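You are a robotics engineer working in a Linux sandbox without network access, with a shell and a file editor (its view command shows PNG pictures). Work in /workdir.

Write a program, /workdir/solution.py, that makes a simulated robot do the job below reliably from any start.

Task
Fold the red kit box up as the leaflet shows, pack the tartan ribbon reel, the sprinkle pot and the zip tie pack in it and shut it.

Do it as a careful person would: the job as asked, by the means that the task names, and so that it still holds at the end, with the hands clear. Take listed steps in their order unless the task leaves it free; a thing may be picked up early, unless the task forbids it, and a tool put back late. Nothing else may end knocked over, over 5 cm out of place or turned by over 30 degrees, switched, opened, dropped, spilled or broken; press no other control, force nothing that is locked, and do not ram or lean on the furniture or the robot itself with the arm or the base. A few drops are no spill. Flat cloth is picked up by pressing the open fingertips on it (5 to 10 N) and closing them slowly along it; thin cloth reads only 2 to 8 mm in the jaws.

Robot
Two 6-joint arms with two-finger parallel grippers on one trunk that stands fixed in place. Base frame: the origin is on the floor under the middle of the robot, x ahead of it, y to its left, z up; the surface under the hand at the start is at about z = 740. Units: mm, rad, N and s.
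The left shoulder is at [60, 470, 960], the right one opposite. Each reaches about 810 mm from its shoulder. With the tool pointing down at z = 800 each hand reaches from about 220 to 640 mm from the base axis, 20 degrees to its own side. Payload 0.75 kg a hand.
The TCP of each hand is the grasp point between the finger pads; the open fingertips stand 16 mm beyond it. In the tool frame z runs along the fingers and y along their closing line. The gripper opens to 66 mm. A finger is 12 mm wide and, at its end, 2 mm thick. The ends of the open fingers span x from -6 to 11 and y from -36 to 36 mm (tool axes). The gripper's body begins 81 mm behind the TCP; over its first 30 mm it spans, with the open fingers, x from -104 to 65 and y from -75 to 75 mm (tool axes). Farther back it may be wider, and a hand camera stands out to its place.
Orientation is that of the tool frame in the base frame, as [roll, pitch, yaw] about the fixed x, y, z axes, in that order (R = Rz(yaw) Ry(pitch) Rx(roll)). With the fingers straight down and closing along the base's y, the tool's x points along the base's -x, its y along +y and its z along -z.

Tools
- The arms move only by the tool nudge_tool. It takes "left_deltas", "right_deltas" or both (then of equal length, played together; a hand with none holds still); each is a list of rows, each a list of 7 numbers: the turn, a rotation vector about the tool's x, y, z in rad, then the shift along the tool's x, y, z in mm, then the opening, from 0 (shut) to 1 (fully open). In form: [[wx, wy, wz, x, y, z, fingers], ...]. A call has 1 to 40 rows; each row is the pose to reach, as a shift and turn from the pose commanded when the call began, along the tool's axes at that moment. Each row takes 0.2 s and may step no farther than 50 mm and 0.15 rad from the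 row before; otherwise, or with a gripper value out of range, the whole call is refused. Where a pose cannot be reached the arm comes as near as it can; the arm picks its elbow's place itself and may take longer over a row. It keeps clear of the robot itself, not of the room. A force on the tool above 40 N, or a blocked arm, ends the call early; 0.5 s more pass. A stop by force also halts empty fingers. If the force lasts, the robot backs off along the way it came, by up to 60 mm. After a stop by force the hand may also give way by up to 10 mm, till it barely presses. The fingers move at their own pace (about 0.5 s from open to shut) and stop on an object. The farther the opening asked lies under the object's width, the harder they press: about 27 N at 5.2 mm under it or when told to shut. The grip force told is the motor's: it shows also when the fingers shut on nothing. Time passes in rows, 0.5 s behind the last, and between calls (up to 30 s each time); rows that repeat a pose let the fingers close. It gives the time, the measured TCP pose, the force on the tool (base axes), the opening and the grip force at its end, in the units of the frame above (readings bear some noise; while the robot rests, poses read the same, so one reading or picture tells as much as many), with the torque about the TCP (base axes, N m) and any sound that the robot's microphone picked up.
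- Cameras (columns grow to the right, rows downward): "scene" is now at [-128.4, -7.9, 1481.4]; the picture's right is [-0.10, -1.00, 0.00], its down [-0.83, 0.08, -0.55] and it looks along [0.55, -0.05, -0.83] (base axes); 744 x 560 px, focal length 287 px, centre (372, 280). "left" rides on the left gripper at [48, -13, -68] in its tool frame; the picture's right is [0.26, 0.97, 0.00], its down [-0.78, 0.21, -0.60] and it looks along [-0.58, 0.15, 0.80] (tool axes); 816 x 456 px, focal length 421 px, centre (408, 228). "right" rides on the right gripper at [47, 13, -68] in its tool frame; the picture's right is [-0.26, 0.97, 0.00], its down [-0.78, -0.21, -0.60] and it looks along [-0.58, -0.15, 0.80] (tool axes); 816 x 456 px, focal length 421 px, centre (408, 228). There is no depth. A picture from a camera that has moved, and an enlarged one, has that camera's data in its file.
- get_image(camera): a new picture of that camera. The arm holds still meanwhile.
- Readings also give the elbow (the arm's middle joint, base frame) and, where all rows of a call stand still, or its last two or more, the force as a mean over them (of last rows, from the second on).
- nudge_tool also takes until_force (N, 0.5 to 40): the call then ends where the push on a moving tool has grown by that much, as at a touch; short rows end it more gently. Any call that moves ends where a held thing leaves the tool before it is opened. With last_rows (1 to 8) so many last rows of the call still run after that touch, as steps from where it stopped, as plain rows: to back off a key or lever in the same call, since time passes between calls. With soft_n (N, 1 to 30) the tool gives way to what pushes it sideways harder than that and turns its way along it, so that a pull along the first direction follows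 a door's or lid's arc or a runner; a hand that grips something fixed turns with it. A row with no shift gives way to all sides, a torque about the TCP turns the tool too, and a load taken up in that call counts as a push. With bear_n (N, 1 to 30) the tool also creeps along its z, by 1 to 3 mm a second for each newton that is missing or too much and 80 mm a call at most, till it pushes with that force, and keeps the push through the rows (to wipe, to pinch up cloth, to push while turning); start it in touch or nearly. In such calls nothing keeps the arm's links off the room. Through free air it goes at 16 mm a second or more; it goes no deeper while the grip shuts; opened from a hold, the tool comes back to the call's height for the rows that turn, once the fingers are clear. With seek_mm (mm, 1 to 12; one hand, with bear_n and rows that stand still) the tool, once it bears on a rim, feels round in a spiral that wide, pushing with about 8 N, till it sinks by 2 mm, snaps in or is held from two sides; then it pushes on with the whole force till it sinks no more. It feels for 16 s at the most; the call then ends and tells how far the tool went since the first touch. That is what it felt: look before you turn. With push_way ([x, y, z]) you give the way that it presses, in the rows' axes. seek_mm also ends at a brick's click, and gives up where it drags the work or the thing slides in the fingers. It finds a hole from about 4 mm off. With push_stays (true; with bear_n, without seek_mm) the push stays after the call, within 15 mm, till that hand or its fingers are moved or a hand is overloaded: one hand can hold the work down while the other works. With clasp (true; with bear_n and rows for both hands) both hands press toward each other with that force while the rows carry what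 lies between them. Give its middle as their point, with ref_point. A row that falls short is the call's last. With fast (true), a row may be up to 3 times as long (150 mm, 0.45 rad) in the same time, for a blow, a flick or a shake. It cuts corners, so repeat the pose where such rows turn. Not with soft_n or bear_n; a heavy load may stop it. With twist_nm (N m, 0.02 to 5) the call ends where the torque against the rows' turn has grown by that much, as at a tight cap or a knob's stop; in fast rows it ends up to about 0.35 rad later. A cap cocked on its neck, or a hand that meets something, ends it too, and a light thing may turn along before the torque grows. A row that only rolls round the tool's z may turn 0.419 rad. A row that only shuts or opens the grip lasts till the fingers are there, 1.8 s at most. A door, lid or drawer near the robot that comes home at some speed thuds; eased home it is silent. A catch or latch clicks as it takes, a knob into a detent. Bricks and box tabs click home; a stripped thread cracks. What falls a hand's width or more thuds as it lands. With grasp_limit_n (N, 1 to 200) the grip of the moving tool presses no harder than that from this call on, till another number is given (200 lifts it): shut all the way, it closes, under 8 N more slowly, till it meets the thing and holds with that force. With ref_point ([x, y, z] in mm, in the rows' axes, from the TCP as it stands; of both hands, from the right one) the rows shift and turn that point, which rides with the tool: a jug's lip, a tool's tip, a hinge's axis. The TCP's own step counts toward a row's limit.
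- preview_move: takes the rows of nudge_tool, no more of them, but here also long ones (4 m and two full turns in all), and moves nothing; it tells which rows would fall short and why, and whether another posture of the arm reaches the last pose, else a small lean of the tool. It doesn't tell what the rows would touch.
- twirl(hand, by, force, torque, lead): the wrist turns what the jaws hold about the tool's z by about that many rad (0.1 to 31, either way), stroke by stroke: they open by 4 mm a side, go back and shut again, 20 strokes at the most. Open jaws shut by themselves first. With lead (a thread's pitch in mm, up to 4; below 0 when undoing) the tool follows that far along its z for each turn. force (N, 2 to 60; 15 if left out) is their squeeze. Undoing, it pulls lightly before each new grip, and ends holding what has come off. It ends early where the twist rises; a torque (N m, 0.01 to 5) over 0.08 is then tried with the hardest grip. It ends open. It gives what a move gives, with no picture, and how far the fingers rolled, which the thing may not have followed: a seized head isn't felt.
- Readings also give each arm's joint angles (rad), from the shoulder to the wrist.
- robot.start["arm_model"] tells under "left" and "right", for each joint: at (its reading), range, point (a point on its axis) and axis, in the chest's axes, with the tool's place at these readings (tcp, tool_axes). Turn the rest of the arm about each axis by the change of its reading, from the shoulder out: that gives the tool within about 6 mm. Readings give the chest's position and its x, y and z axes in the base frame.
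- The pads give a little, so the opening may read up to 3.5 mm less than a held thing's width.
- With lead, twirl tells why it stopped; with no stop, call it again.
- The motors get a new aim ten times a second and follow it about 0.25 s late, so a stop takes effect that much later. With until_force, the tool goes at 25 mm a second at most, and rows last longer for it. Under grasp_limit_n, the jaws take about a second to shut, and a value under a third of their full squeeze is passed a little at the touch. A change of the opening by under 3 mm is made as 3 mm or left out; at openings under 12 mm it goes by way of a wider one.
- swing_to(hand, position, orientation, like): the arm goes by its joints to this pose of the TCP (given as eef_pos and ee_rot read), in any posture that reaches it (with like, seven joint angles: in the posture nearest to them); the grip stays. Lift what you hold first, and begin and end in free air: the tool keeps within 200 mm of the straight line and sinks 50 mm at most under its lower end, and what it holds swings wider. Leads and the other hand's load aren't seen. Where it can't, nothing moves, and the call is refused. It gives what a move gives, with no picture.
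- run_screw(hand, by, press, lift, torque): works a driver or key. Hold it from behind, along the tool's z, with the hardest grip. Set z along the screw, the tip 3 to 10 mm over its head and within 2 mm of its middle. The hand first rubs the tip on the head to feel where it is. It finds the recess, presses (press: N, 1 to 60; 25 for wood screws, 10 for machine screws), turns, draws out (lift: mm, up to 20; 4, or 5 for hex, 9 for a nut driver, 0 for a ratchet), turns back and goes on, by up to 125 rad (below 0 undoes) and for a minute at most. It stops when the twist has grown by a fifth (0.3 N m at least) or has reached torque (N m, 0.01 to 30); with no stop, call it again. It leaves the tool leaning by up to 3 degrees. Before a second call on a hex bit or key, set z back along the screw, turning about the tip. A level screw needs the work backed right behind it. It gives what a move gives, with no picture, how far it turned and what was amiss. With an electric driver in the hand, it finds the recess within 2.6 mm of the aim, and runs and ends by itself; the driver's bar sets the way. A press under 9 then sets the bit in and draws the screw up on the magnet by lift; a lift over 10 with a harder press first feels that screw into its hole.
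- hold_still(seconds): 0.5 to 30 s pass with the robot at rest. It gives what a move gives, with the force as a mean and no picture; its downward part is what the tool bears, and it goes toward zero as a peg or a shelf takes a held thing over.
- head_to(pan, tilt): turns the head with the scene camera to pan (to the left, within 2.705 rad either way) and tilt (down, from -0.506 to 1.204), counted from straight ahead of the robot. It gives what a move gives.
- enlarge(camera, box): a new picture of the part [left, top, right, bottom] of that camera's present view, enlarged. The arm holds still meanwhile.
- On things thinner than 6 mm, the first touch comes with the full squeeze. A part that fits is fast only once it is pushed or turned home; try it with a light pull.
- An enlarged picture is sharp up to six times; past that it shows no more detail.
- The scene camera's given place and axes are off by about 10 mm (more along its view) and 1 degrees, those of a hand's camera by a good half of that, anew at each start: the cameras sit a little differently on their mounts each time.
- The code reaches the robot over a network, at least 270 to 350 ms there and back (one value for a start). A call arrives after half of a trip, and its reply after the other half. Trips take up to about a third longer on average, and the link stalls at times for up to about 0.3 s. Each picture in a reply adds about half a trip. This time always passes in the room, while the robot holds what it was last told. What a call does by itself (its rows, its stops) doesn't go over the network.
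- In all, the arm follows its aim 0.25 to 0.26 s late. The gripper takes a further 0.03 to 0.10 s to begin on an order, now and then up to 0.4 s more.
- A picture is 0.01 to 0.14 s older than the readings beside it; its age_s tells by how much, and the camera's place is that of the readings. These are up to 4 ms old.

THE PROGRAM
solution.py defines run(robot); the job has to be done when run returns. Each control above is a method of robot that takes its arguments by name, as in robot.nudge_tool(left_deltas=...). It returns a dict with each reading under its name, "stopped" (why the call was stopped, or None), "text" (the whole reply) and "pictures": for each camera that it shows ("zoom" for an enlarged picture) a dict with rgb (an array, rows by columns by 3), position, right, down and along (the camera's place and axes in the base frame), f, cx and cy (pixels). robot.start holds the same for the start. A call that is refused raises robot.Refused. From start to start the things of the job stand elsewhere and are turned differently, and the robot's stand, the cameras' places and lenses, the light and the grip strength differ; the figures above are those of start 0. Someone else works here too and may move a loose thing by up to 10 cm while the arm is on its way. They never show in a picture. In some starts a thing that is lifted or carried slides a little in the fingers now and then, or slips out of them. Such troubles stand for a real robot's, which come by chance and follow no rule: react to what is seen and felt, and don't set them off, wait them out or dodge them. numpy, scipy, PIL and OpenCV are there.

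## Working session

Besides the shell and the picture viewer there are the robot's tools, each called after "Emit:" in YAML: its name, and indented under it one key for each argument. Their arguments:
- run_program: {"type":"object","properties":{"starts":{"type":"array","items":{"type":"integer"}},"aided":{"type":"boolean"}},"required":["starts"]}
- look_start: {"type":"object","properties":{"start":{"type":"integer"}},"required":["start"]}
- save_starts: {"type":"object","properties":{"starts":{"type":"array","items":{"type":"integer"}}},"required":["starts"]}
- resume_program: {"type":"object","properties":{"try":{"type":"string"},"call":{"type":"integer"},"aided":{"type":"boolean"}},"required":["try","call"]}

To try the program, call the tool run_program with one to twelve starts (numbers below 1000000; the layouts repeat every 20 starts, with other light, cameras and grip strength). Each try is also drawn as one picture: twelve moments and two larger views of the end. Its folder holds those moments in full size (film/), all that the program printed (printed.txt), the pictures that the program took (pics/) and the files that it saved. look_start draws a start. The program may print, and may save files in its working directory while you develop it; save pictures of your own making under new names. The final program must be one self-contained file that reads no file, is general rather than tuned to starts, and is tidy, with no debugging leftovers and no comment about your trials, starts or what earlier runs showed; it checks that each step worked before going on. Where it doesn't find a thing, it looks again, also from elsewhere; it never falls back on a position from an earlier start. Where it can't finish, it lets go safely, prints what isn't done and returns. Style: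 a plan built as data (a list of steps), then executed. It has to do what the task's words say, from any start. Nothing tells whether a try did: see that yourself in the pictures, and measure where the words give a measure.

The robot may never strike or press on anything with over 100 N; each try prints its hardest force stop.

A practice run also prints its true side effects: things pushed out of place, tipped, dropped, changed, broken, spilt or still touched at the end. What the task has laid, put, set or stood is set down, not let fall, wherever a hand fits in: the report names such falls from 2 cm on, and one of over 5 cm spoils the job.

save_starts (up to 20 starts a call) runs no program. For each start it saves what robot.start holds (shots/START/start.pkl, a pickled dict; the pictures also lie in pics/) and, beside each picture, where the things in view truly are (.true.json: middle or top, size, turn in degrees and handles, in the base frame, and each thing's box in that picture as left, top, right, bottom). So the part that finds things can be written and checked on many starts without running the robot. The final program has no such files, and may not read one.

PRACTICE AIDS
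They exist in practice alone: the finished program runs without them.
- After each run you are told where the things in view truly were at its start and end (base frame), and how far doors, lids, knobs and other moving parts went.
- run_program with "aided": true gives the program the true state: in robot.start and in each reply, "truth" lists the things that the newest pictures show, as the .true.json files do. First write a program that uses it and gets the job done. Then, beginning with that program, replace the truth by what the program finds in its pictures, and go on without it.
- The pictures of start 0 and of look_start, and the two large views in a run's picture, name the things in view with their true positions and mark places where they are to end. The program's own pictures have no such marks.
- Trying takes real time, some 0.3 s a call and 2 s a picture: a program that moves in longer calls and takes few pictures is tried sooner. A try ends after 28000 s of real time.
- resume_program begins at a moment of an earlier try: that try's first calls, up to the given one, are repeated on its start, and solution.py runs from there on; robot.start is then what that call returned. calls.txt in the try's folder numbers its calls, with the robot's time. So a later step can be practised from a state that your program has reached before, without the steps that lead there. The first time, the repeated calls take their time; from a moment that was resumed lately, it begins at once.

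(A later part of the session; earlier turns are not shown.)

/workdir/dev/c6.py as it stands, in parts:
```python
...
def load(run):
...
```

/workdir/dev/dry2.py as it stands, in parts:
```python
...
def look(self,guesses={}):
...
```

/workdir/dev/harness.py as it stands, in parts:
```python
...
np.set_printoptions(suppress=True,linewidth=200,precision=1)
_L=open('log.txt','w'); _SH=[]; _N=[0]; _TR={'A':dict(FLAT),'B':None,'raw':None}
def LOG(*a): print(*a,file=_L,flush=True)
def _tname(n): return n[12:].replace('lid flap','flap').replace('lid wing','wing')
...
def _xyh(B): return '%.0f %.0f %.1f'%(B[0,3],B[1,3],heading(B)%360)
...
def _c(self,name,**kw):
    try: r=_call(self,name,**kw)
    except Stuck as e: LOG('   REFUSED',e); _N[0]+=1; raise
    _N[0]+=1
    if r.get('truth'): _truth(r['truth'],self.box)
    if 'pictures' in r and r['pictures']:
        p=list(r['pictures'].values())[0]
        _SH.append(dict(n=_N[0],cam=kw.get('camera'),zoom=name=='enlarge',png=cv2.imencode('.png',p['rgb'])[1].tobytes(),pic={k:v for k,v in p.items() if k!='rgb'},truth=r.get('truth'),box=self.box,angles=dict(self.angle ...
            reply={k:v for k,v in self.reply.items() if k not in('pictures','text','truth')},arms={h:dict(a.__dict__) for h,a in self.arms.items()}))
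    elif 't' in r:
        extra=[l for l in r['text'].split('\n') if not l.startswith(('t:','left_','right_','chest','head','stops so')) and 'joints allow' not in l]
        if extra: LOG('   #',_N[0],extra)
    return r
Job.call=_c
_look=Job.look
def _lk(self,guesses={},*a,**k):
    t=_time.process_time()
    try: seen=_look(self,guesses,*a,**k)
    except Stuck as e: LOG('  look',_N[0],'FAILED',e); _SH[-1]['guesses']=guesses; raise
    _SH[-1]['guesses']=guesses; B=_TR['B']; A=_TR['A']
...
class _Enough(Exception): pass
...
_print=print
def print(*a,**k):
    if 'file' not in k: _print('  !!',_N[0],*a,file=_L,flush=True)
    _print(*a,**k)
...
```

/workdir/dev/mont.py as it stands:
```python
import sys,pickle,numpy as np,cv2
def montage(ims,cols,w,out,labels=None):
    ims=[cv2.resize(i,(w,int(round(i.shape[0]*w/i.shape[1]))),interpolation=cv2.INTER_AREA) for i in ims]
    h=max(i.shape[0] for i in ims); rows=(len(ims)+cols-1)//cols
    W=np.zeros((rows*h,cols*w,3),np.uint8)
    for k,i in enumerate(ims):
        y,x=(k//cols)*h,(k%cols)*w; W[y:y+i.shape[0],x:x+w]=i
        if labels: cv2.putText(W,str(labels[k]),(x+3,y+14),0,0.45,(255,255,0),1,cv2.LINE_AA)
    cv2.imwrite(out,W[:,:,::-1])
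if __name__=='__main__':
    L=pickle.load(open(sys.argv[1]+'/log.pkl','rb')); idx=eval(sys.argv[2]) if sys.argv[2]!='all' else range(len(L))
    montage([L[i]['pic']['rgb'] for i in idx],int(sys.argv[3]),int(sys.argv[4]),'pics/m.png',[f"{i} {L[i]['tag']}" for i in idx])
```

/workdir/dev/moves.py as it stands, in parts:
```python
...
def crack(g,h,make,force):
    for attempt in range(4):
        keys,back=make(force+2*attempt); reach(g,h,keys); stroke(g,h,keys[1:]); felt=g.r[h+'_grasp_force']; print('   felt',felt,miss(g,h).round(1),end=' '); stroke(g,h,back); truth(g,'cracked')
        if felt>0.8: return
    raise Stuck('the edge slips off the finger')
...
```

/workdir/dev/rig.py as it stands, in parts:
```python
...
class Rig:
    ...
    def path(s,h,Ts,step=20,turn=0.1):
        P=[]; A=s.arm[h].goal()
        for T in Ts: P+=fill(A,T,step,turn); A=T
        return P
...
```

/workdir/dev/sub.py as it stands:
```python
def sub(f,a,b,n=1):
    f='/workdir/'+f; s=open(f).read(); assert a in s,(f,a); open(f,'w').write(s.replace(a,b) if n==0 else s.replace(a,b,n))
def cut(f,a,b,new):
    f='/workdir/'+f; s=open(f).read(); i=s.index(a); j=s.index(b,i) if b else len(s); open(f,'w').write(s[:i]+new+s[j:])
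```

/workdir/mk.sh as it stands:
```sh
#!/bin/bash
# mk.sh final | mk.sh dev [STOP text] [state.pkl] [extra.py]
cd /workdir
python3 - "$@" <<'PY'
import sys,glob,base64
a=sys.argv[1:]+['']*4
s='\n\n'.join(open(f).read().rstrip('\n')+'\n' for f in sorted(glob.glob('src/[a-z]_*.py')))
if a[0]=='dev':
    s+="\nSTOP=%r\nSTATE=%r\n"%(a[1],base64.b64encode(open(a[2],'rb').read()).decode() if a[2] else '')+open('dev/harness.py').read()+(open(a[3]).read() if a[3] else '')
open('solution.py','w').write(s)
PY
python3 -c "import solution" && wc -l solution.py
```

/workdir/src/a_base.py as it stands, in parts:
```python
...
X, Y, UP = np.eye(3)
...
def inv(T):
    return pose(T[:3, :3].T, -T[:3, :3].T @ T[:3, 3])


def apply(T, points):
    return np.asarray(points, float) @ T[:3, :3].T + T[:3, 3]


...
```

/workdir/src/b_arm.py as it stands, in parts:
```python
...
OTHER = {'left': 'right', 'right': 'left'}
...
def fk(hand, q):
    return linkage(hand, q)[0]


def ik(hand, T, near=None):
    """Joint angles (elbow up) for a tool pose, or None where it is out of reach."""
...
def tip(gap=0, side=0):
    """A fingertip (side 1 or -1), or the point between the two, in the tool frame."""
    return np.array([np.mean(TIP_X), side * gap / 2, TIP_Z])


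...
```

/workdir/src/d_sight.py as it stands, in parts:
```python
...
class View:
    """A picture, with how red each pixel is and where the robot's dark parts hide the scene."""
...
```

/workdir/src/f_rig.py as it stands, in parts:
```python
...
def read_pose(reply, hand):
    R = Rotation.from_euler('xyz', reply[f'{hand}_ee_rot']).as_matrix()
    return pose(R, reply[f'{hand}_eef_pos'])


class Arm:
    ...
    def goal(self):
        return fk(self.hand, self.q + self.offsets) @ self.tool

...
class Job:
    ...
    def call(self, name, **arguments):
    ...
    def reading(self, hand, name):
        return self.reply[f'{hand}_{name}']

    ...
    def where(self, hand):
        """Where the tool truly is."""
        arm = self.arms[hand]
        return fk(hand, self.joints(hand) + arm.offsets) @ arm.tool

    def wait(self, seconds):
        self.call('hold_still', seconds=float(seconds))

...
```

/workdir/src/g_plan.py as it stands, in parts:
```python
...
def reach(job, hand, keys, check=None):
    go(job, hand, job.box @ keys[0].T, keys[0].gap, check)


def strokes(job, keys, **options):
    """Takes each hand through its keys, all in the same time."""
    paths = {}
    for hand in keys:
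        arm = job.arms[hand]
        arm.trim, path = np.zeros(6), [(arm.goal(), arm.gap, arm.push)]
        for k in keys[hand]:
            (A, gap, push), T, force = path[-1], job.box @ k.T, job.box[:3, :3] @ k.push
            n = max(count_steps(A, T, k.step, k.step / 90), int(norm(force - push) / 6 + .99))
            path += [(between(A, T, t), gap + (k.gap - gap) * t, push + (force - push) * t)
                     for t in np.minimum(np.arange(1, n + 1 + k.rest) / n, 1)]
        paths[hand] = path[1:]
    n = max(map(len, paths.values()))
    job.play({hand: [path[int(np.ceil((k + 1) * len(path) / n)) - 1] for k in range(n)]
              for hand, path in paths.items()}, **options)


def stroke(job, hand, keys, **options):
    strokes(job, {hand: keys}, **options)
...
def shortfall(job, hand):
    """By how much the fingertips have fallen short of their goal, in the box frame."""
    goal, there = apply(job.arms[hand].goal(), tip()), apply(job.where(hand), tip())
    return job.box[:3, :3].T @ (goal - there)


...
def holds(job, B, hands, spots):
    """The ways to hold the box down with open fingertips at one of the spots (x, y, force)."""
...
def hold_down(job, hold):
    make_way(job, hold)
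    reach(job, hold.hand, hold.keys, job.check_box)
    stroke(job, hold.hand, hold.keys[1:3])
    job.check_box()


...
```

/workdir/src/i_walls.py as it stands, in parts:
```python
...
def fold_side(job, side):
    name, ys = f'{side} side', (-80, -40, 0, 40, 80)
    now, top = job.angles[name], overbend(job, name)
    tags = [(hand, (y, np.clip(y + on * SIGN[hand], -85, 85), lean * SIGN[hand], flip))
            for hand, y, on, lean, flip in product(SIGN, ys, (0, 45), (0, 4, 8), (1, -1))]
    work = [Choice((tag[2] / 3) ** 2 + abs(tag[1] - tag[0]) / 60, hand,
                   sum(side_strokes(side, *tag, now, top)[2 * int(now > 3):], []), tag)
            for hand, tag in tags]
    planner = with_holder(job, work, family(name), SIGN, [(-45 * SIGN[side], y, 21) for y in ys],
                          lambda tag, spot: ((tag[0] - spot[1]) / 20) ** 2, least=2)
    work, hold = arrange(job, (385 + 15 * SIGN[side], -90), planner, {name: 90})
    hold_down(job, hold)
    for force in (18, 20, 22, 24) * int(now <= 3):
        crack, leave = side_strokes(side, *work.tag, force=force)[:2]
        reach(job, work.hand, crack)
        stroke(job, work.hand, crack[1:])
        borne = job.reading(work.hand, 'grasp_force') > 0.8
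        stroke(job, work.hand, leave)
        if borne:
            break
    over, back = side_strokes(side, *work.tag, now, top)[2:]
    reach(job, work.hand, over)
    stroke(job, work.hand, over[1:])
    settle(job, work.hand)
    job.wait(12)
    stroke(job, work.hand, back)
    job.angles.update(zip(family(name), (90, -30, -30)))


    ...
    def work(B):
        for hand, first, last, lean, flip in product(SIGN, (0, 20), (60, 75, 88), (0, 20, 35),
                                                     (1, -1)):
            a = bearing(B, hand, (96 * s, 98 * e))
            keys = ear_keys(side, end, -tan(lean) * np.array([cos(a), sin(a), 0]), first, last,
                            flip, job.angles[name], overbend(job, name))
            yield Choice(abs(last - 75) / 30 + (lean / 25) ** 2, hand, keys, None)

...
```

View /workdir/runs/065_start14/film.png

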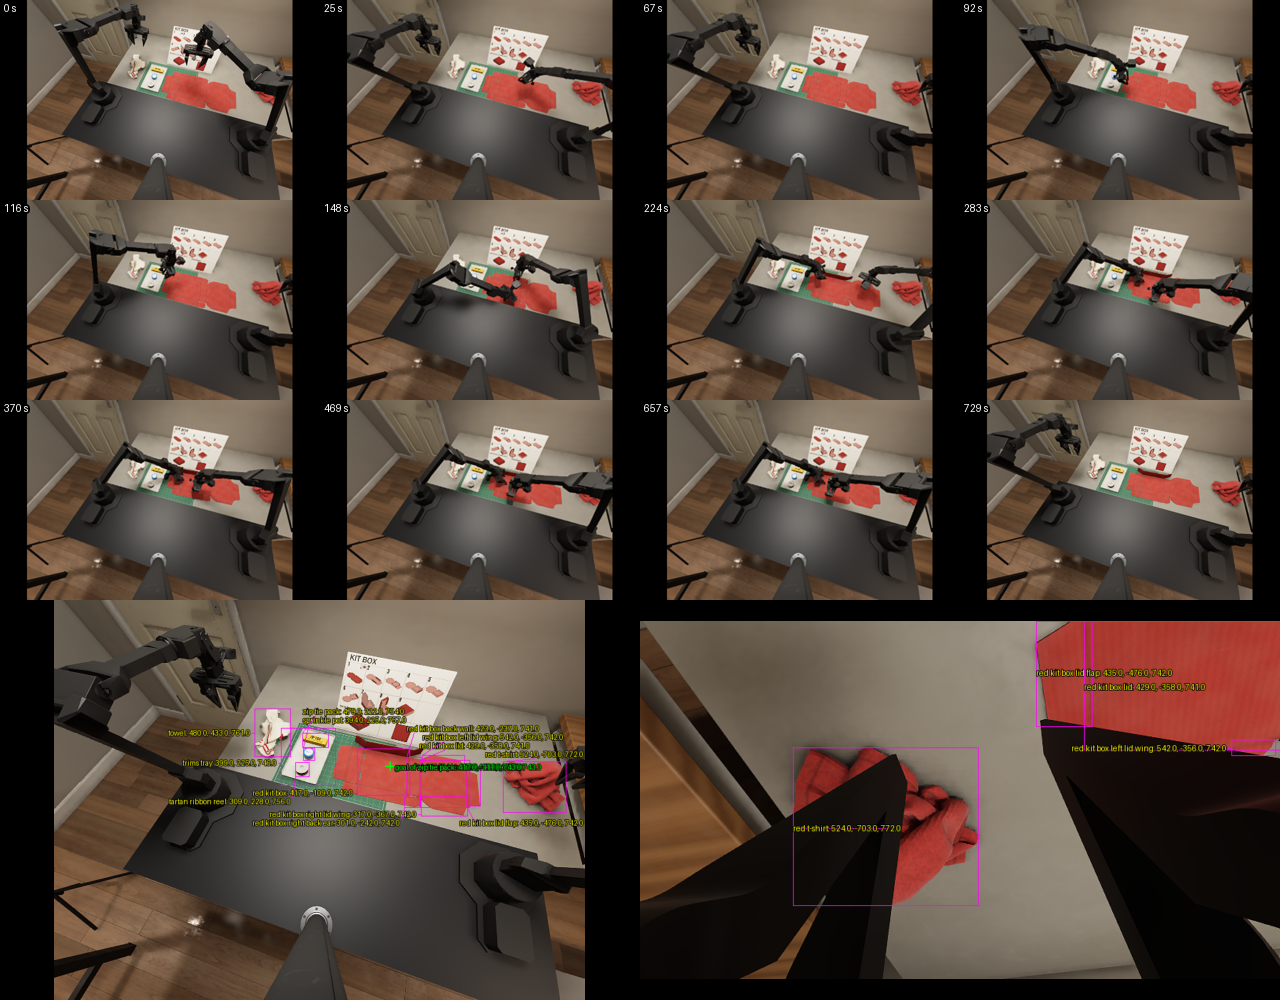

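```bash
cd /workdir && ls runs | tr '\n' ' '; for r in 054 055 056; do echo == $r; head -c 2500 runs/${r}_start14/printed.txt; done
```

```text
002_start9 003_start14 004_start14 005_start16 006_start14 007_start19 007_start5 008_start14 009_start14 010_start14 011_start14 012_start14 013_start14 014_start14 015_start14 016_start14 017_start14 018_start14 019_start14 020_start14 021_start14 022_start14 023_start14 024_start14 025_start14 026_start14 027_start14 028_start14 029_start14 030_start14 031_start14 032_start14 033_start14 034_start14 035_start14 036_start14 037_start14 038_start14 039_start14 040_start14 041_start14 042_start14 043_start14 044_start14 045_start14 046_start14 047_start14 048_start14 049_start14 050_start14 051_start14 052_start14 053_start14 054_start14 055_start14 056_start14 057_start14 058_start14 059_start14 060_start14 061_start14 062_start14 063_start14 064_start14 064_start19 065_start14 065_start5 == 054
  pair 2.6 r 1.5 (0,88,0,-1) l 0.7 ((30,-50),34,-45,-1) gap 28
   held [-4.9, 6.8, 9.5]
  deep [388. -93.] 180.9 rs=92 rfe=-32 rbe=-32 ls=83 lfe=-8 lbe=150
left back ear [388. -93.] 180.9 rs=92 rfe=-32 rbe=-32 ls=80 lfe=-8 lbe=88
  pair 4.2 l 2.6 (0,75,20,1) r 0.6 ((30,50),24,-45,1) gap 23
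   held [-4.4, -5.8, 14.1]
  deep [389. -92.] 180.9 rs=92 rfe=-32 rbe=-32 ls=81 lfe=150 lbe=88
left front ear [389. -92.] 181.0 rs=92 rfe=-32 rbe=-32 ls=81 lfe=88 lbe=88
  pair 4.1 r 1.1 (20,60,0,1) l 2.6 ((0,-50),34,-45,-1) gap 27
   held [-5.1, 6.8, 11.8]
  deep [390. -92.] 181.1 rs=89 rfe=-32 rbe=147 ls=81 lfe=87 lbe=88
right back ear [390. -92.] 181.1 rs=89 rfe=-32 rbe=86 ls=81 lfe=87 lbe=88
  pair 3.9 l 1.1 (0,75,20,-1) r 1.9 ((-30,50),12,25,-1) gap 24
   held [5.0, 2.2, 17.8]
  deep [390. -92.] 181.2 rs=89 rfe=142 rbe=86 ls=81 lfe=86 lbe=87
right front ear [390. -92.] 181.2 rs=89 rfe=82 rbe=86 ls=81 lfe=86 lbe=87
MARK ears 151
== 055
STUCK no posture for the two hands
== 056
  pair -2.0 l -0.9 ((-60,-180),6,0,-1) r -1.1 ((-60,230),6,-45,1) gap 246
dragged [373. -89.] 180.3 rs?92 rfe?-32 rbe?-32 ls?86 lfe=-8 lbe=-8
  pair 10.0 r 1.7 (40,0,1,85) l 4.3 ((45,0),44,-45,-1) gap 38
   held [1.6, 0.4, 23.6]
   miss [ 1.3  0.9 -4.6] 35.8 0.4
   miss [ 0.1  1.  -2.9] 35.8 0.5
  deep [373. -90.] 180.3 rs=92 rfe=-32 rbe=-32 ls=161 lfe=-78 lbe=-77
left side [373. -90.] 180.4 rs=92 rfe=-32 rbe=-32 ls=96 lfe=-44 lbe=-44
MARK sides 132
  pair 2.7 r 1.7 (0,88,0,-1) l 0.6 ((30,-50),34,-45,-1) gap 27
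   held [-3.9, 4.9, 11.6]
  deep [373. -92.] 180.5 rs=92 rfe=-32 rbe=-32 ls=91 lfe=-44 lbe=148
left back ear [374. -92.] 180.5 rs=92 rfe=-32 rbe=-32 ls=91 lfe=-44 lbe=86
  pair 7.5 l 5.7 (0,75,20,1) r 1.1 ((30,50),24,-45,1) gap 25
   held [-3.5, -3.3, 13.2]
  deep [376. -89.] 180.4 rs=92 rfe=-32 rbe=-32 ls=92 lfe=150 lbe=86
left front ear [376. -89.] 180.4 rs=92 rfe=-32 rbe=-32 ls=92 lfe=87 lbe=86
  pair 4.0 r 1.4 (0,60,0,-1) l 1.1 ((0,-50),34,-45,-1) gap 21
   held [0.2, 1.5, 9.5]
  deep [376. -90.] 180.5 rs=89 rfe=-32 rbe=149 ls=92 lfe=87 lbe=86
right back ear [376. -90.] 180.5 rs=89 rfe=-32 rbe=87 ls=92 lfe=87 lbe=86
  pair 3.5 l 1.2 (0,75,20,-1) r 1.5 ((-30,50),12,25,-1) gap 25
   held [2.1, 1.5, 14.3]
  deep [376. -90.] 180.5 rs=90 rfe=144 rbe=87 ls=92 lfe=87 lbe=86
right front ear [376. -90.] 180.5 rs=90 rfe=84 rbe=87 ls=92 lfe=87 lbe=86
MARK ears 170
  pair 2.0 l 1.5 (20,0,-1) r 0.5 ((20,65),12,25,1) gap 31
   held [0.7, -0.2, 18.8]
held [376. -90.] 180.5 rs=90 rfe=84 rbe=87 ls=92 lfe=87 lbe=86
   2 [-2.1  4.6  0.2] 1.0   3 [-3.  -1.4 -0.3] 4.0   5 [-1.1 -3.1 -2.2] 4.5   9 [-3.  -3.6 -2.6] 0.0
front up [377. -91.] 180.2 rs=90 rfe=84 rbe=87 ls=92 lfe=87 lbe=86
   2 [-1.9  2.4  0.2] 1.3   3 [-3.  -1.2  0. ] 4.4   5 [-2.  -2.4 -1.3] 4.8   9 [-0.8 -2.8 -4.1] 0.9
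front up [377. -92.] 179.9 fw=30 wt=9 rs=88 rfe=84 rbe=87 ls=91 lfe=88 lbe=86
MARK up 187
10 [1.8 1.2 1.9] 54.1 0.8  [377. -92.] 180.0 fw=86 wt=84 iw=10 rs=88 rfe=91 rbe=87 ls=91 lfe=90 lbe=86
11 [2.4 1.6 0.8] 38.7 0.5  [377. -92.] 179.9 fw=86 wt=89 iw=35 rs=90 rfe=89 rbe=87 ls=91 lfe=90 lbe=86
12 [-1.1  0.   3. ] 38.7 0.8  [377. -92.] 179.9 fw=88 wt=97 iw=41 rs=90 rfe=90 rbe=87 ls=91 lfe=90 lbe=86
13 [-4.   2.   9.7] 38.7 1.0  [377. -92.] 179.9 fw=88 wt=97 iw=50 rs=90 rfe=90 rbe=87 ls=91 lfe=90 lbe=86
14 [-4.2  1.2  0.9] 37.6 0.1  [377. -92.] 179.8 fw=88 wt=97 iw=50 rs=90 rfe=90 rbe=87 ls=91 lfe=90 lbe=86
15 [-3.6 -2.8  0.4] 26.9 11.1  [377. -92.] 179.8 fw=89 wt=97 iw=63 rs=90 rfe=90 rbe
```

```bash
cd /workdir && for r in 045 046 047 048 049 050 051 052 053; do echo == $r; grep -n -B3 -A3 felt runs/${r}_start14/printed.txt | head -c 1200; done
```

```text
== 045
13-MARK ears 143
14-  pair 2.0 l 1.4 (20,0,-1) r 0.1 ((20,65),12,25,1) gap 26
15-   held [8.4, 5.9, 21.0]
16:   felt 0.0 [ -4.2 -10.5  -3.5] cracked [389. -92.] 180.7 rs=79 rfe=74 rbe=71 ls=75 lfe=74 lbe=72
17:   felt 3.4 [-1.  -5.4 -0.2] cracked [389. -94.] 180.4 rs=79 rfe=74 rbe=71 ls=75 lfe=74 lbe=72
18-front up [389. -94.] 180.4 fw=14 wt=31 rs=79 rfe=74 rbe=71 ls=75 lfe=74 lbe=72
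19-MARK up 157
20-1.3612771597787954 (0, 0, -1)
== 046
== 047
== 048
== 049
== 050
== 051
== 052
== 053
```

```bash
cd /workdir && for r in $(seq 30 44); do if grep -q felt runs/0${r}_start14/printed.txt; then echo == $r;  grep -n -B2 -A1 felt runs/0${r}_start14/printed.txt | cut -c1-140 | head -c 1200; fi; done
```

```text
== 37
1-  pair 3.6 r 2.0 (40,0,1,85) l 1.6 ((45,40),44,25,-1) gap 40
2-   held [-0.9, 1.5, 23.2]
3:   felt 0.0 [-22.3   8.2  11.5] cracked [366. -86.] 180.4 
4:   felt 6.2 [-6.6 -1.7  6.8] cracked [360. -89.] 180.4 ls=5
5-   miss [-3.2  0.7 -1.9] 39.2 0.2
--
9-  pair 7.2 r 2.2 (0,0,-1,45) l 0.8 ((-45,-40),34,-20,1) gap 30
10-   held [10.0, -12.1, 19.0]
11:   felt 0.1 [19.  -3.6 -3.4] cracked [403. -87.] 181.6 ls=68
12:   felt 0.1 [20.1 -5.4 -3.8] cracked [418. -85.] 183.0 ls=68
13:   felt 3.4 [10.3 -5.6  3.3] cracked [432. -84.] 184.5 rs=8 ls=67
14-   miss [ 2.3  1.1 -1.3] 40.3 1.0
--
30-  pair 3.5 l 2.1 (53,0,-1) r 0.2 ((45,65),12,0,-1) gap 23
31-   held [6.8, 4.7, 20.5]
32:   felt 0.1 [ -4.6 -10.3  -3.9] cracked [432. -93.] 185.0 rs=69 rfe=73 rbe=74 ls=66 lfe=63 lbe=68
33:   felt 2.7 [-1.8 -6.1 -2.4] cracked [432. -95.] 184.9 rs=69 rfe=73 rbe=74 ls=66 lfe=63 lbe=68
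34-front up [433. -95.] 184.5 fw=25 wt=35 rs=69 rfe=73 rbe=74 ls=66 lfe=63 lbe=68
```

```bash
cd /workdir && python3 - <<'E'
import sys; sys.path.insert(0,'dev')
from sub import *
sub('dev/harness.py',"""        if extra: LOG('   #',_N[0],extra)
""","""        if extra: LOG('   #',_N[0],extra)
        if self.box is not None:
            Bi=inv(self.box); I=lambda v:' '.join('%.0f'%x for x in v); o='%d %s t%.0f'%(_N[0],name[:4],r['t'])
            for h,a in self.arms.items():
                if h+'_deltas' in kw or a.push.any() or kw.get('hand')==h:
                    o+=' | %s%s at %s short %s push %s F %s gap %.0f grip %.1f'%(h[0],len(kw.get(h+'_deltas',[])),I(apply(Bi@self.where(h),tip())),I(shortfall(self,h)),I(Bi[:3,:3]@a.push),I(Bi[:3,:3]@r[h+'_wrist_force']),r[h+'_opening'],r[h+'_grasp_force'])
            _print(o,file=_D,flush=True)
""")
sub('dev/harness.py',"_L=open('log.txt','w');","_L=open('log.txt','w'); _D=open('detail.txt','w');")
sub('dev/harness.py',"def LOG(*a): print(*a,file=_L,flush=True)","def LOG(*a): print(*a,file=_L,flush=True); print(*a,file=_D,flush=True)")
sub('dev/harness.py',"    if 'file' not in k: _print('  !!',_N[0],*a,file=_L,flush=True)","    if 'file' not in k: LOG('  !!',_N[0],*a)")
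sub('src/g_plan.py','''def strokes(job, keys, **options):
    """Takes each hand through its keys, all in the same time."""''','''def strokes(job, keys, brace=0, **options):
    """Takes each hand through its keys, all in the same time.

    With brace, the hand that holds the box down pushes back by that share of the other's push.
    """''')
sub('src/g_plan.py','''        paths[hand] = path[1:]
''','''        paths[hand] = path[1:]
        if brace:
            holder = job.arms[OTHER[hand]]
            paths[holder.hand] = [
                (holder.goal(), holder.gap, holder.push * UP - brace * push * (X + Y))
                for *_, push in path[1:]]
''')
sub('src/i_walls.py','''        stroke(job, work.hand, crack[1:])
        borne = job.reading(work.hand, 'grasp_force') > 0.8
        stroke(job, work.hand, leave)
        if borne:''','''        stroke(job, work.hand, crack[1:], brace=0.6)
        borne = job.reading(work.hand, 'grasp_force') > 0.8
        stroke(job, work.hand, leave, brace=0.6)
        job.look()
        if borne:''')
E
cat > /tmp/x1.py <<'E'
def EXTRA(job):
    global stroke
    _s=stroke
    def stroke(job,hand,keys,**o):
        if o.get('brace') and len(keys)>5:
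            for a,b in ((0,1),(1,3),(3,5),(5,6),(6,7),(7,8),(8,10)):
                _s(job,hand,keys[a:b],**o); B=job.box; job.call('enlarge',camera='scene',box=[300,200,450,313]); LOG('     truth',_xyh(_TR['B']),_TR['A']['right side'],_TR['A']['left side'])
        else: _s(job,hand,keys,**o)
E
./mk.sh dev "back ear" runs/065_start14/state_77.pkl /tmp/x1.py
```

```text
1961 solution.py
```

Emit:
resume_program:
  try: "065_start14"
  call: 77
  aided: true

```text
start 14: the program ran to its end; ended at 288 s after 42 calls; force stops 0; side effects: kit box is still touched; picture: runs/066_start14/film.png
truly, at the start (base frame, mm): red kit box middle [374.0, -83.0, 741.0], turned -180.0 degrees; tartan ribbon reel middle [309.0, 228.0, 756.0], turned -92.0 degrees; red kit box inside top [374.0, -85.0, 743.0], turned -180.0 degrees; sprinkle pot middle [394.0, 225.0, 757.0], turned -92.0 degrees; zip tie pack middle [479.0, 222.0, 754.0], turned -92.0 degrees; towel middle [480.0, 433.0, 761.0], its own corners [[614.0, 447.0, 742.0], [541.0, 495.0, 741.0], [345.0, 369.0, 763.0], [471.0, 448.0, 783.0]], 21% lying open; trims tray middle [399.0, 225.0, 746.0], turned -92.0 degrees; red kit box front wall middle [373.0, 44.0, 741.0], turned to -0.0 degrees (shut 90.0, open 0.0); red kit box right side middle [252.0, -84.0, 741.0], turned to 0.0 degrees (shut 90.0, open 0.0); red kit box wall top middle [373.0, 73.0, 741.0], turned to -0.0 degrees (shut 90.0, open 0.0); red kit box right front ear middle [251.0, 44.0, 741.0], turned to -0.0 degrees (shut 90.0, open 0.0); red kit box left side middle [496.0, -83.0, 741.0], turned to 0.0 degrees (shut 90.0, open 0.0); red kit box inner wall middle [373.0, 101.0, 741.0], turned to 0.0 degrees (shut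 90.0, open 0.0); red kit box back wall middle [375.0, -211.0, 741.0], turned to -0.0 degrees (shut 90.0, open 0.0); red kit box left front ear middle [495.0, 45.0, 741.0], turned to -0.0 degrees (shut 90.0, open 0.0); red kit box right back ear middle [253.0, -211.0, 741.0], turned to 0.0 degrees (shut 90.0, open 0.0)
truly, at the end (base frame, mm): red kit box middle [409.0, -114.0, 741.0], turned -179.0 degrees; tartan ribbon reel middle [309.0, 228.0, 756.0], turned -92.0 degrees; red kit box inside top [409.0, -116.0, 743.0], turned -179.0 degrees; sprinkle pot middle [394.0, 225.0, 757.0], turned -92.0 degrees; zip tie pack middle [479.0, 222.0, 754.0], turned -92.0 degrees; red kit box front wall middle [406.0, 13.0, 742.0], turned to 0.0 degrees (shut 90.0, open 0.0); red kit box right side middle [315.0, -117.0, 767.0], turned to 95.0 degrees (shut 90.0, open 0.0); red kit box wall top middle [405.0, 42.0, 742.0], turned to -0.1 degrees (shut 90.0, open 0.0); red kit box left front ear middle [517.0, 12.0, 767.0], turned to -31.2 degrees (shut 90.0, open 0.0); red kit box inner wall middle [404.0, 70.0, 742.0], turned to 0.1 degrees (shut 90.0, open 0.0); red kit box left side middle [505.0, -112.0, 767.0], turned to 91.3 degrees (shut 90.0, open 0.0); red kit box right back ear middle [299.0, -237.0, 769.0], turned to -40.9 degrees (shut 90.0, open 0.0); red kit box right front ear middle [293.0, 3.0, 769.0], turned to -40.9 degrees (shut 90.0, open 0.0); red kit box back wall middle [412.0, -241.0, 742.0], turned to 0.0 degrees (shut 90.0, open 0.0); leaflet middle [682.0, -47.0, 873.0], turned -91.0 degrees; trims tray middle [399.0, 225.0, 746.0], turned -92.0 degrees
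truly, parts that move: red kit box front wall turns from 90 (shut) to 0 (open) degrees: -0 at the start, -0 to 0.1 on the way, 0 at the end; red kit box right side turns from 90 (shut) to 0 (open) degrees: 0 at the start, 0 to 159 on the way, 95 at the end; red kit box wall top turns from 90 (shut) to 0 (open) degrees: -0 at the start, -0.1 to -0 on the way, -0.1 at the end; red kit box right front ear turns from 90 (shut) to 0 (open) degrees: -0 at the start, -72.6 to 0.1 on the way, -40.9 at the end; red kit box left side turns from 90 (shut) to 0 (open) degrees: 0 at the start, 0 to 157.1 on the way, 91.3 at the end; red kit box inner wall turns from 90 (shut) to 0 (open) degrees: 0 at the start, 0 to 0.1 on the way, 0.1 at the end; red kit box back wall turns from 90 (shut) to 0 (open) degrees: -0 at the start, -0 to -0 on the way, 0 at the end; red kit box left front ear turns from 90 (shut) to 0 (open) degrees: -0 at the start, -64.8 to 0.1 on the way, -31.2 at the end
```

```bash
cd /workdir && cat runs/066_start14/detail.txt
```

```text
FOLD THE RIGHT SIDE try 0 call 77 t 188
  slide 77 362 -86 180.5 -> 400 -114 180.0
78 nudg t194 | l7 at 34 39 30 short -2 -1 1 push 0 0 0 F -3 13 -8 gap 60 grip 0.0
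79 nudg t200 | l24 at 1 -176 21 short -1 1 1 push 0 0 0 F -1 1 4 gap 0 grip 25.8
80 nudg t209 | r40 at -64 226 87 short 5 6 -2 push 0 0 0 F -9 -6 -2 gap 0 grip 25.9
81 nudg t210 | r2 at -60 231 86 short 0 0 -1 push 0 0 0 F -8 -5 -3 gap 0 grip 25.7
  look 82 365 -86 180.4 err -0.7 1.2 -0.2 
83 nudg t212 | r3 at -58 232 21 short -0 -0 1 push 0 0 0 F -2 -1 3 gap 0 grip 26.2
84 nudg t214 | l6 at 1 -176 3 short -0 1 1 push 0 0 -11 F 4 -4 14 gap 0 grip 25.9 | r6 at -60 232 2 short 0 -0 1 push 0 0 -11 F 6 3 15 gap 0 grip 25.2
85 nudg t216 | l4 at -34 -151 3 short -5 4 1 push 0 0 -11 F 12 -12 16 gap 0 grip 25.2 | r4 at -89 256 2 short -6 4 2 push 0 0 -11 F 12 -0 17 gap 0 grip 26.2
  look 86 395 -109 179.7 err -0.9 0.9 -0.2 
87 nudg t218 | l1 at -8 -169 3 short -3 4 1 push 0 0 -11 F 12 -13 17 gap 0 grip 26.3 | r1 at -67 238 2 short -6 4 2 push 0 0 -11 F 12 0 18 gap 0 grip 25.7
  look 88 401 -114 179.8 err -1.2 0.6 -0.0 
89 nudg t220 | l6 at -3 -175 28 short 1 1 1 push 0 0 0 F 1 1 -6 gap 0 grip 25.7 | r6 at -60 232 29 short -1 1 -0 push 0 0 0 F 2 1 -5 gap 0 grip 25.7
  plan 89 r 0.8 (-40,5,0,-1) l 4.0 (-45,-80) cpu 4.7
90 nudg t224 | l10 at -46 -78 59 short 0 1 1 push 0 0 0 F -1 1 3 gap 60 grip 0.1
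  look 91 401 -114 179.7 err -1.1 0.7 -0.1 
92 nudg t226 | l2 at -48 -78 26 short 2 2 -0 push 0 0 0 F 6 -6 5 gap 60 grip 0.0
93 nudg t228 | l8 at -49 -78 7 short 2 1 -0 push 0 0 -21 F -5 5 19 gap 60 grip 0.1
  look 94 401 -114 179.7 err -1.2 1.0 -0.1 
95 nudg t238 | l0 at -49 -78 6 short 2 1 -0 push 0 0 -21 F -4 3 20 gap 60 grip 0.0 | r40 at 74 1 53 short 49 -41 -20 push 0 0 0 F 3 6 1 gap 62 grip 0.1
96 nudg t240 | l0 at -48 -78 6 short 2 1 -0 push 0 0 -21 F -2 2 20 gap 60 grip 0.1 | r10 at 124 -39 34 short -1 -1 -0 push 0 0 0 F -2 -2 3 gap 62 grip 0.1
97 nudg t243 | l8 at -49 -78 6 short 2 2 -0 push 0 0 -21 F -3 3 20 gap 60 grip 0.1 | r8 at 125 -38 2 short -2 -2 -1 push 0 0 -3 F -0 0 17 gap 62 grip 0.2
     truth 402 -115 179.9 0.0 91.4
99 nudg t245 | l6 at -48 -78 6 short 2 2 0 push 11 0 -21 F -11 1 21 gap 60 grip 0.0 | r6 at 114 -38 2 short 2 -2 -1 push -18 -0 -2 F 24 13 6 gap 65 grip 8.3
     truth 402 -115 179.9 -0.0 91.4
101 nudg t248 | l6 at -48 -78 6 short 2 2 0 push 10 0 -21 F -10 -0 22 gap 60 grip 0.9 | r6 at 114 -38 4 short 2 -2 3 push -17 0 0 F 16 2 -7 gap 64 grip 8.1
     truth 403 -115 179.9 2.5 91.3
103 nudg t250 | l1 at -48 -79 6 short 2 2 0 push 10 0 -21 F -9 0 21 gap 60 grip 0.7 | r1 at 114 -38 5 short 2 -2 3 push -17 0 0 F 16 1 -9 gap 65 grip 8.6
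     truth 403 -115 179.9 3.3 91.3
105 nudg t252 | l3 at -48 -79 6 short 2 2 0 push 10 -0 -21 F -10 -0 21 gap 60 grip 0.9 | r3 at 113 -38 9 short 2 -2 4 push -17 -0 1 F 16 2 -8 gap 64 grip 8.4
     truth 403 -115 180.0 8.5 91.3
107 nudg t254 | l3 at -48 -79 7 short 2 2 -0 push 9 0 -21 F -8 -2 22 gap 60 grip 0.6 | r3 at 113 -38 14 short 1 -2 4 push -16 -0 -1 F 13 -4 -8 gap 64 grip 8.0
     truth 402 -115 179.7 13.7 91.3
109 nudg t256 | l6 at -48 -79 7 short 2 2 -0 push 8 0 -21 F -5 -1 21 gap 61 grip 2.8 | r6 at 109 -37 25 short 1 -3 4 push -14 -0 -3 F 14 3 -6 gap 64 grip 6.4
     truth 403 -115 180.2 26.9 91.3
111 nudg t258 | l4 at -48 -79 7 short 2 2 -0 push 0 0 -21 F 2 1 23 gap 61 grip 2.5 | r4 at 122 -40 33 short 1 0 0 push 0 0 0 F -3 -10 -5 gap 62 grip 0.1
  look 112 402 -114 180.1 err -1.2 1.2 -0.1 rs?0/8
113 nudg t261 | l0 at -48 -78 7 short 2 2 -0 push 0 0 -21 F 2 -1 23 gap 61 grip 2.0 | r6 at 122 6 32 short 1 -1 0 push 0 0 0 F -2 -2 4 gap 62 grip 0.0
114 nudg t269 | l0 at -50 -81 6 short 5 4 -0 push 0 0 -21 F -1 2 21 gap 60 grip 0.2 | r36 at 43 5 25 short 0 -0 -5 push -4 0 -8 F 12 11 20 gap 37 grip 2.8
115 nudg t270 | l0 at -51 -81 6 short 5 4 0 push 0 0 -21 F -2 -0 20 gap 60 grip 0.0 | r2 at 41 5 22 short 2 0 -1 push -4 0 -8 F 10 10 22 gap 36 grip 2.5
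116 nudg t272 | l0 at -50 -81 6 short 5 4 0 push 0 0 -21 F -1 -1 24 gap 60 grip 0.1 | r2 at 39 5 18 short 4 0 2 push -4 0 -8 F 1 2 15 gap 36 grip 0.3
117 hold t284 | l0 at -50 -81 6 short 5 4 -0 push 0 0 -21 F -1 -1 22 gap 60 grip 0.0 | r0 at 39 5 16 short 5 0 4 push -4 0 -8 F 0 2 14 gap 36 grip 0.1
118 nudg t287 | l0 at -50 -81 6 short 5 4 -0 push 0 0 -21 F -0 -3 22 gap 60 grip 0.1 | r9 at 96 4 69 short -0 1 -2 push 0 0 0 F -6 -8 -4 gap 40 grip 0.0
  look 119 408 -113 181.2 err -0.4 1.3 -0.2 rs=95/95 rfe=-41/-41 rbe=-41/-41
STOP 119
END 119 t 287 cpu 7
```

```bash
cd /workdir && grep -h -o ".\{0,160\}is now the measured one.\{0,100\}" runs/*/printed.txt runs/*/log.txt 2>/dev/null | sort | uniq -c | sort -rn | head -8 | cut -c1-420; grep -h -o ".\{0,100\}left the tool.\{0,200\}" runs/*/printed.txt | sort | uniq -c | sort -rn | head -4 | cut -c1-420
```

```text
      1 topped in row 5 (right hand): the force on the tool passed its limit at 40 N (the readings are from after the stop) (hand on the other arm); the commanded pose is now the measured one']
      1 topped in row 5 (right hand): the force on the tool passed its limit at 40 N (the readings are from after the stop) (hand on the other arm); the commanded pose is now the measured one
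      1 the hardest at 56 N', 'stopped in row 5 (right hand): the force on the tool passed its limit at 56 N (the readings are from after the stop); the commanded pose is now the measured one']
      1 the hardest at 40 N', 'stopped in row 14 (left hand): the force on the tool passed its limit at 40 N (the readings are from after the stop); the commanded pose is now the measured one']
      1 stopped stopped in row 5 (right hand): the force on the tool passed its limit at 56 N (the readings are from after the stop); the commanded pose is now the measured one
      1 stopped stopped in row 14 (left hand): the force on the tool passed its limit at 40 N (the readings are from after the stop); the commanded pose is now the measured one
      1   # 84 ['stopped in row 6 (left hand): the force on the tool passed its limit at 40 N (the readings are from after the stop); the commanded pose is now the measured one']
      1   # 262 ['stopped in row 6 (right hand): the arm was blocked; the commanded pose is now the measured one']
      1   # 186 ['stopped in row 2 (left hand): the held thing left the tool; the commanded pose is now the measured one']
      1   # 171 ['stopped in row 2 (left hand): the held thing left the tool; the commanded pose is now the measured one']
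```

```bash
cd /workdir && cat > /tmp/x1.py <<'E'
def EXTRA(job):
    hold=holds(job,job.box,['left'],[(0,-50,12)])[0]; hold_down(job,hold)
    h2=holds(job,job.box,['right'],[(0,230,45)])[0]; reach(job,'right',h2.keys)
    try: stroke(job,'right',h2.keys[1:],brace=0.5)
    except Stuck as e: LOG(e)
    job.wait(1)
    job.call('nudge_tool',left_deltas=[[0,0,0,0,0,0,.9]]*3,right_deltas=[[0,0,0,0,0,0,.9]]*3)
    job.wait(1)
    raise _Enough()
E
./mk.sh dev "back ear" runs/065_start14/state_77.pkl /tmp/x1.py
```

```text
1962 solution.py
```

Emit:
resume_program:
  try: "065_start14"
  call: 77
  aided: true

```text
start 14: the program ran to its end; ended at 214 s after 11 calls; force stops 1, the hardest at 45 N; side effects: kit box is still touched; kit box lid is still touched; picture: runs/067_start14/film.png
truly, at the start (base frame, mm): red kit box middle [374.0, -83.0, 741.0], turned -180.0 degrees; tartan ribbon reel middle [309.0, 228.0, 756.0], turned -92.0 degrees; red kit box inside top [374.0, -85.0, 743.0], turned -180.0 degrees; sprinkle pot middle [394.0, 225.0, 757.0], turned -92.0 degrees; zip tie pack middle [479.0, 222.0, 754.0], turned -92.0 degrees; towel middle [480.0, 433.0, 761.0], its own corners [[614.0, 447.0, 742.0], [541.0, 495.0, 741.0], [345.0, 369.0, 763.0], [471.0, 448.0, 783.0]], 21% lying open; trims tray middle [399.0, 225.0, 746.0], turned -92.0 degrees; red kit box front wall middle [373.0, 44.0, 741.0], turned to -0.0 degrees (shut 90.0, open 0.0); red kit box right side middle [252.0, -84.0, 741.0], turned to 0.0 degrees (shut 90.0, open 0.0); red kit box wall top middle [373.0, 73.0, 741.0], turned to -0.0 degrees (shut 90.0, open 0.0); red kit box right front ear middle [251.0, 44.0, 741.0], turned to -0.0 degrees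 (shut 90.0, open 0.0); red kit box left side middle [496.0, -83.0, 741.0], turned to 0.0 degrees (shut 90.0, open 0.0); red kit box inner wall middle [373.0, 101.0, 741.0], turned to 0.0 degrees (shut 90.0, open 0.0); red kit box back wall middle [375.0, -211.0, 741.0], turned to -0.0 degrees (shut 90.0, open 0.0); red kit box left front ear middle [495.0, 45.0, 741.0], turned to -0.0 degrees (shut 90.0, open 0.0); red kit box right back ear middle [253.0, -211.0, 741.0], turned to 0.0 degrees (shut 90.0, open 0.0)
truly, at the end (base frame, mm): red kit box middle [365.0, -88.0, 742.0], turned -179.0 degrees; tartan ribbon reel middle [309.0, 228.0, 756.0], turned -92.0 degrees; red kit box inside top [365.0, -89.0, 743.0], turned -179.0 degrees; sprinkle pot middle [394.0, 225.0, 757.0], turned -92.0 degrees; zip tie pack middle [479.0, 222.0, 754.0], turned -92.0 degrees; red kit box lid middle [368.0, -337.0, 741.0], turned to 0.0 degrees (shut 90.0, open 0.0); red kit box front wall middle [364.0, 40.0, 742.0], turned to 0.0 degrees (shut 90.0, open 0.0); red kit box wall top middle [364.0, 68.0, 742.0], turned to 0.0 degrees (shut 90.0, open 0.0); red kit box back wall middle [367.0, -215.0, 741.0], turned to -0.0 degrees (shut 90.0, open 0.0); red kit box left side middle [461.0, -87.0, 767.0], turned to 91.5 degrees (shut 90.0, open 0.0); red kit box left lid wing middle [480.0, -339.0, 742.0], turned to 0.0 degrees (shut 90.0, open 0.0); red kit box right lid wing middle [256.0, -342.0, 742.0], turned to 0.0 degrees (shut 90.0, open 0.0); red kit box inner wall middle [364.0, 97.0, 742.0], turned to 0.0 degrees (shut 90.0, open 0.0); red kit box right side middle [243.0, -89.0, 742.0], turned to 0.0 degrees (shut 90.0, open 0.0); red kit box lid flap middle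 [369.0, -454.0, 742.0], turned to 0.0 degrees (shut 90.0, open 0.0); red kit box right front ear middle [242.0, 39.0, 742.0], turned to 0.1 degrees (shut 90.0, open 0.0)
truly, parts that move: red kit box front wall turns from 90 (shut) to 0 (open) degrees: -0 at the start, -0 to -0 on the way, 0 at the end; red kit box right side turns from 90 (shut) to 0 (open) degrees: 0 at the start, 0 to 0 on the way, 0 at the end; red kit box wall top turns from 90 (shut) to 0 (open) degrees: -0 at the start, -0 to -0 on the way, 0 at the end; red kit box right front ear turns from 90 (shut) to 0 (open) degrees: -0 at the start, -0 to 0.1 on the way, 0.1 at the end; red kit box left side turns from 90 (shut) to 0 (open) degrees: 0 at the start, 0 to 91.5 on the way, 91.5 at the end; red kit box inner wall turns from 90 (shut) to 0 (open) degrees: 0 at the start, 0 to 0 on the way, 0 at the end; red kit box back wall turns from 90 (shut) to 0 (open) degrees: -0 at the start, -0 to -0 on the way, -0 at the end; red kit box left front ear turns from 90 (shut) to 0 (open) degrees: -0 at the start, -31.2 to -0 on the way, -31.2 at the end
```

```bash
cd /workdir && cat runs/067_start14/detail.txt
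```

```text
78 nudg t191 | l7 at 34 39 30 short -2 -1 1 push 0 0 0 F -3 13 -8 gap 60 grip 0.0
79 nudg t196 | l24 at -1 -47 55 short -0 2 1 push 0 0 0 F -7 11 -6 gap 60 grip 0.0
  look 80 365 -87 180.4 err -0.8 1.2 -0.2 
81 nudg t198 | l2 at 1 -48 25 short 0 3 -1 push 0 0 0 F 1 -1 3 gap 60 grip 0.0
82 nudg t200 | l6 at -3 -45 5 short 2 -0 0 push 0 0 -12 F -4 7 13 gap 60 grip 0.2
  look 83 364 -86 180.4 err -0.8 1.2 -0.2 
84 nudg t205 | l0 at -3 -45 5 short 2 -0 0 push 0 0 -12 F -4 6 13 gap 60 grip 0.0 | r16 at -3 232 21 short -1 -1 2 push 0 0 0 F -1 -2 4 gap 60 grip 0.1
   # 85 ['stopped in row 11 (right hand): the force on the tool passed its limit at 45 N (the readings are from after the stop); the commanded pose is now the measured one']
85 nudg t208 | l11 at -3 -45 5 short 2 -1 0 push 0 0 -12 F 1 -0 3 gap 60 grip 0.0 | r11 at -3 233 3 short -2 -1 1 push 0 0 -45 F 2 1 7 gap 60 grip 0.1
a move ended early (stopped in row 11 (right hand): the force on the tool passed its limit at 45 N (the readings are from after the stop); the commanded pose is now the measured one)
86 hold t210
87 nudg t212 | l3 at -3 -45 5 short 0 0 -0 push 0 0 0 F 1 0 0 gap 60 grip 0.0 | r3 at -3 233 3 short 0 0 -0 push 0 0 0 F 1 -0 5 gap 60 grip 0.2
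88 hold t213
END 88 t 213 cpu 1
```

```bash
cd /workdir
python3 - <<'E'
import json,glob,numpy as np
names={}
for s in range(20):
    d={}
    for f in glob.glob(f'shots/{s}/**/*.true.json',recursive=True):
        T=json.load(open(f)); T=T if isinstance(T,list) else T.get('things',T)
        for t in T: d[t['name']]=t
    b=d['red kit box']['centre']
    for n in d: names[n]=names.get(n,0)+1
    print(s,b[:2],[(n,t['centre'],t.get('size')) for n,t in d.items() if 'shirt' in n])
print({n:c for n,c in names.items() if not n.startswith('red kit')})
print(d['zip tie pack'],d['sprinkle pot'],d['tartan ribbon reel'],d['trims tray'])
E
```

```text
0 [321.0, -69.0] []
1 [410.0, -230.0] []
2 [318.0, -115.0] []
3 [358.0, -177.0] []
4 [290.0, -155.0] []
5 [429.0, -118.0] []
6 [360.0, -143.0] []
7 [400.0, -136.0] []
8 [327.0, -245.0] []
9 [407.0, -102.0] []
10 [380.0, -127.0] []
11 [304.0, -124.0] []
12 [331.0, -275.0] []
13 [331.0, -87.0] []
14 [374.0, -83.0] []
15 [375.0, -118.0] []
16 [358.0, -45.0] []
17 [292.0, -130.0] []
18 [416.0, -93.0] []
19 [439.0, -287.0] []
{'tartan ribbon reel': 20, 'sprinkle pot': 20, 'zip tie pack': 20, 'trims tray': 20, 'towel': 16, 'leaflet': 2}
{'name': 'zip tie pack', 'centre': [544.0, 81.0, 754.0], 'size': [110.0, 36.0, 20.0], 'yaw': -87.0, 'tilt': 0, 'foot_top_z': [744.0, 764.0], 'box': [298, 231, 403, 278]} {'name': 'sprinkle pot', 'centre': [460.0, 77.0, 757.0], 'size': [50.0, 50.0, 26.0], 'yaw': -87.0, 'tilt': 0, 'foot_top_z': [744.0, 770.0], 'box': [334, 165, 386, 220]} {'name': 'tartan ribbon reel', 'centre': [375.0, 73.0, 756.0], 'size': [56.0, 56.0, 25.0], 'yaw': -87.0, 'tilt': 0, 'foot_top_z': [744.0, 769.0], 'box': [340, 73, 407, 146]} {'name': 'trims tray', 'centre': [465.0, 77.0, 746.0], 'size': [160.0, 280.0, 12.0], 'yaw': -87.0,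 'tilt': 0, 'foot_top_z': [740.0, 752.0], 'box': [277, 29, 475, 297]}
```

```bash
cd /workdir && cat > dev/sh.py <<'E'
exec(open('/workdir/dev/ld.py').read())
def shots(run):
    S=pickle.load(open(f'runs/{run}/shots.pkl','rb'))
    for s in S: s['pic']['rgb']=cv2.imdecode(np.frombuffer(s['png'],np.uint8),1)
    return S
def view_of(s):
    if s['cam']=='scene': v=View(s['pic']); v.camera=v.camera@s['mount']
    else:
        h=s['cam']; v=View(s['pic'],black=66); a=s['arms'][h]; r=s['reply']; q=ik(h,read_pose(r,h),np.delete(r[h+'_joint angles'],2)); v.camera=fk(h,q+a['offsets'])@a['tool']@a['mount']
    return v
E
python3 - <<'E'
exec(open('dev/sh.py').read())
ims=[]
for r in ('065_start14','065_start5','064_start19'):
    S=[s for s in shots(r) if s['cam']=='scene' and not s['zoom']]; s=S[2] if len(S)>2 else S[-1]; print(r,len(S))
    ims.append(s['pic']['rgb'][120:420,144:744])
montage(ims,2,600,'/tmp/m.png')
E
```

```text
065_start14 3
065_start5 7
064_start19 3
```

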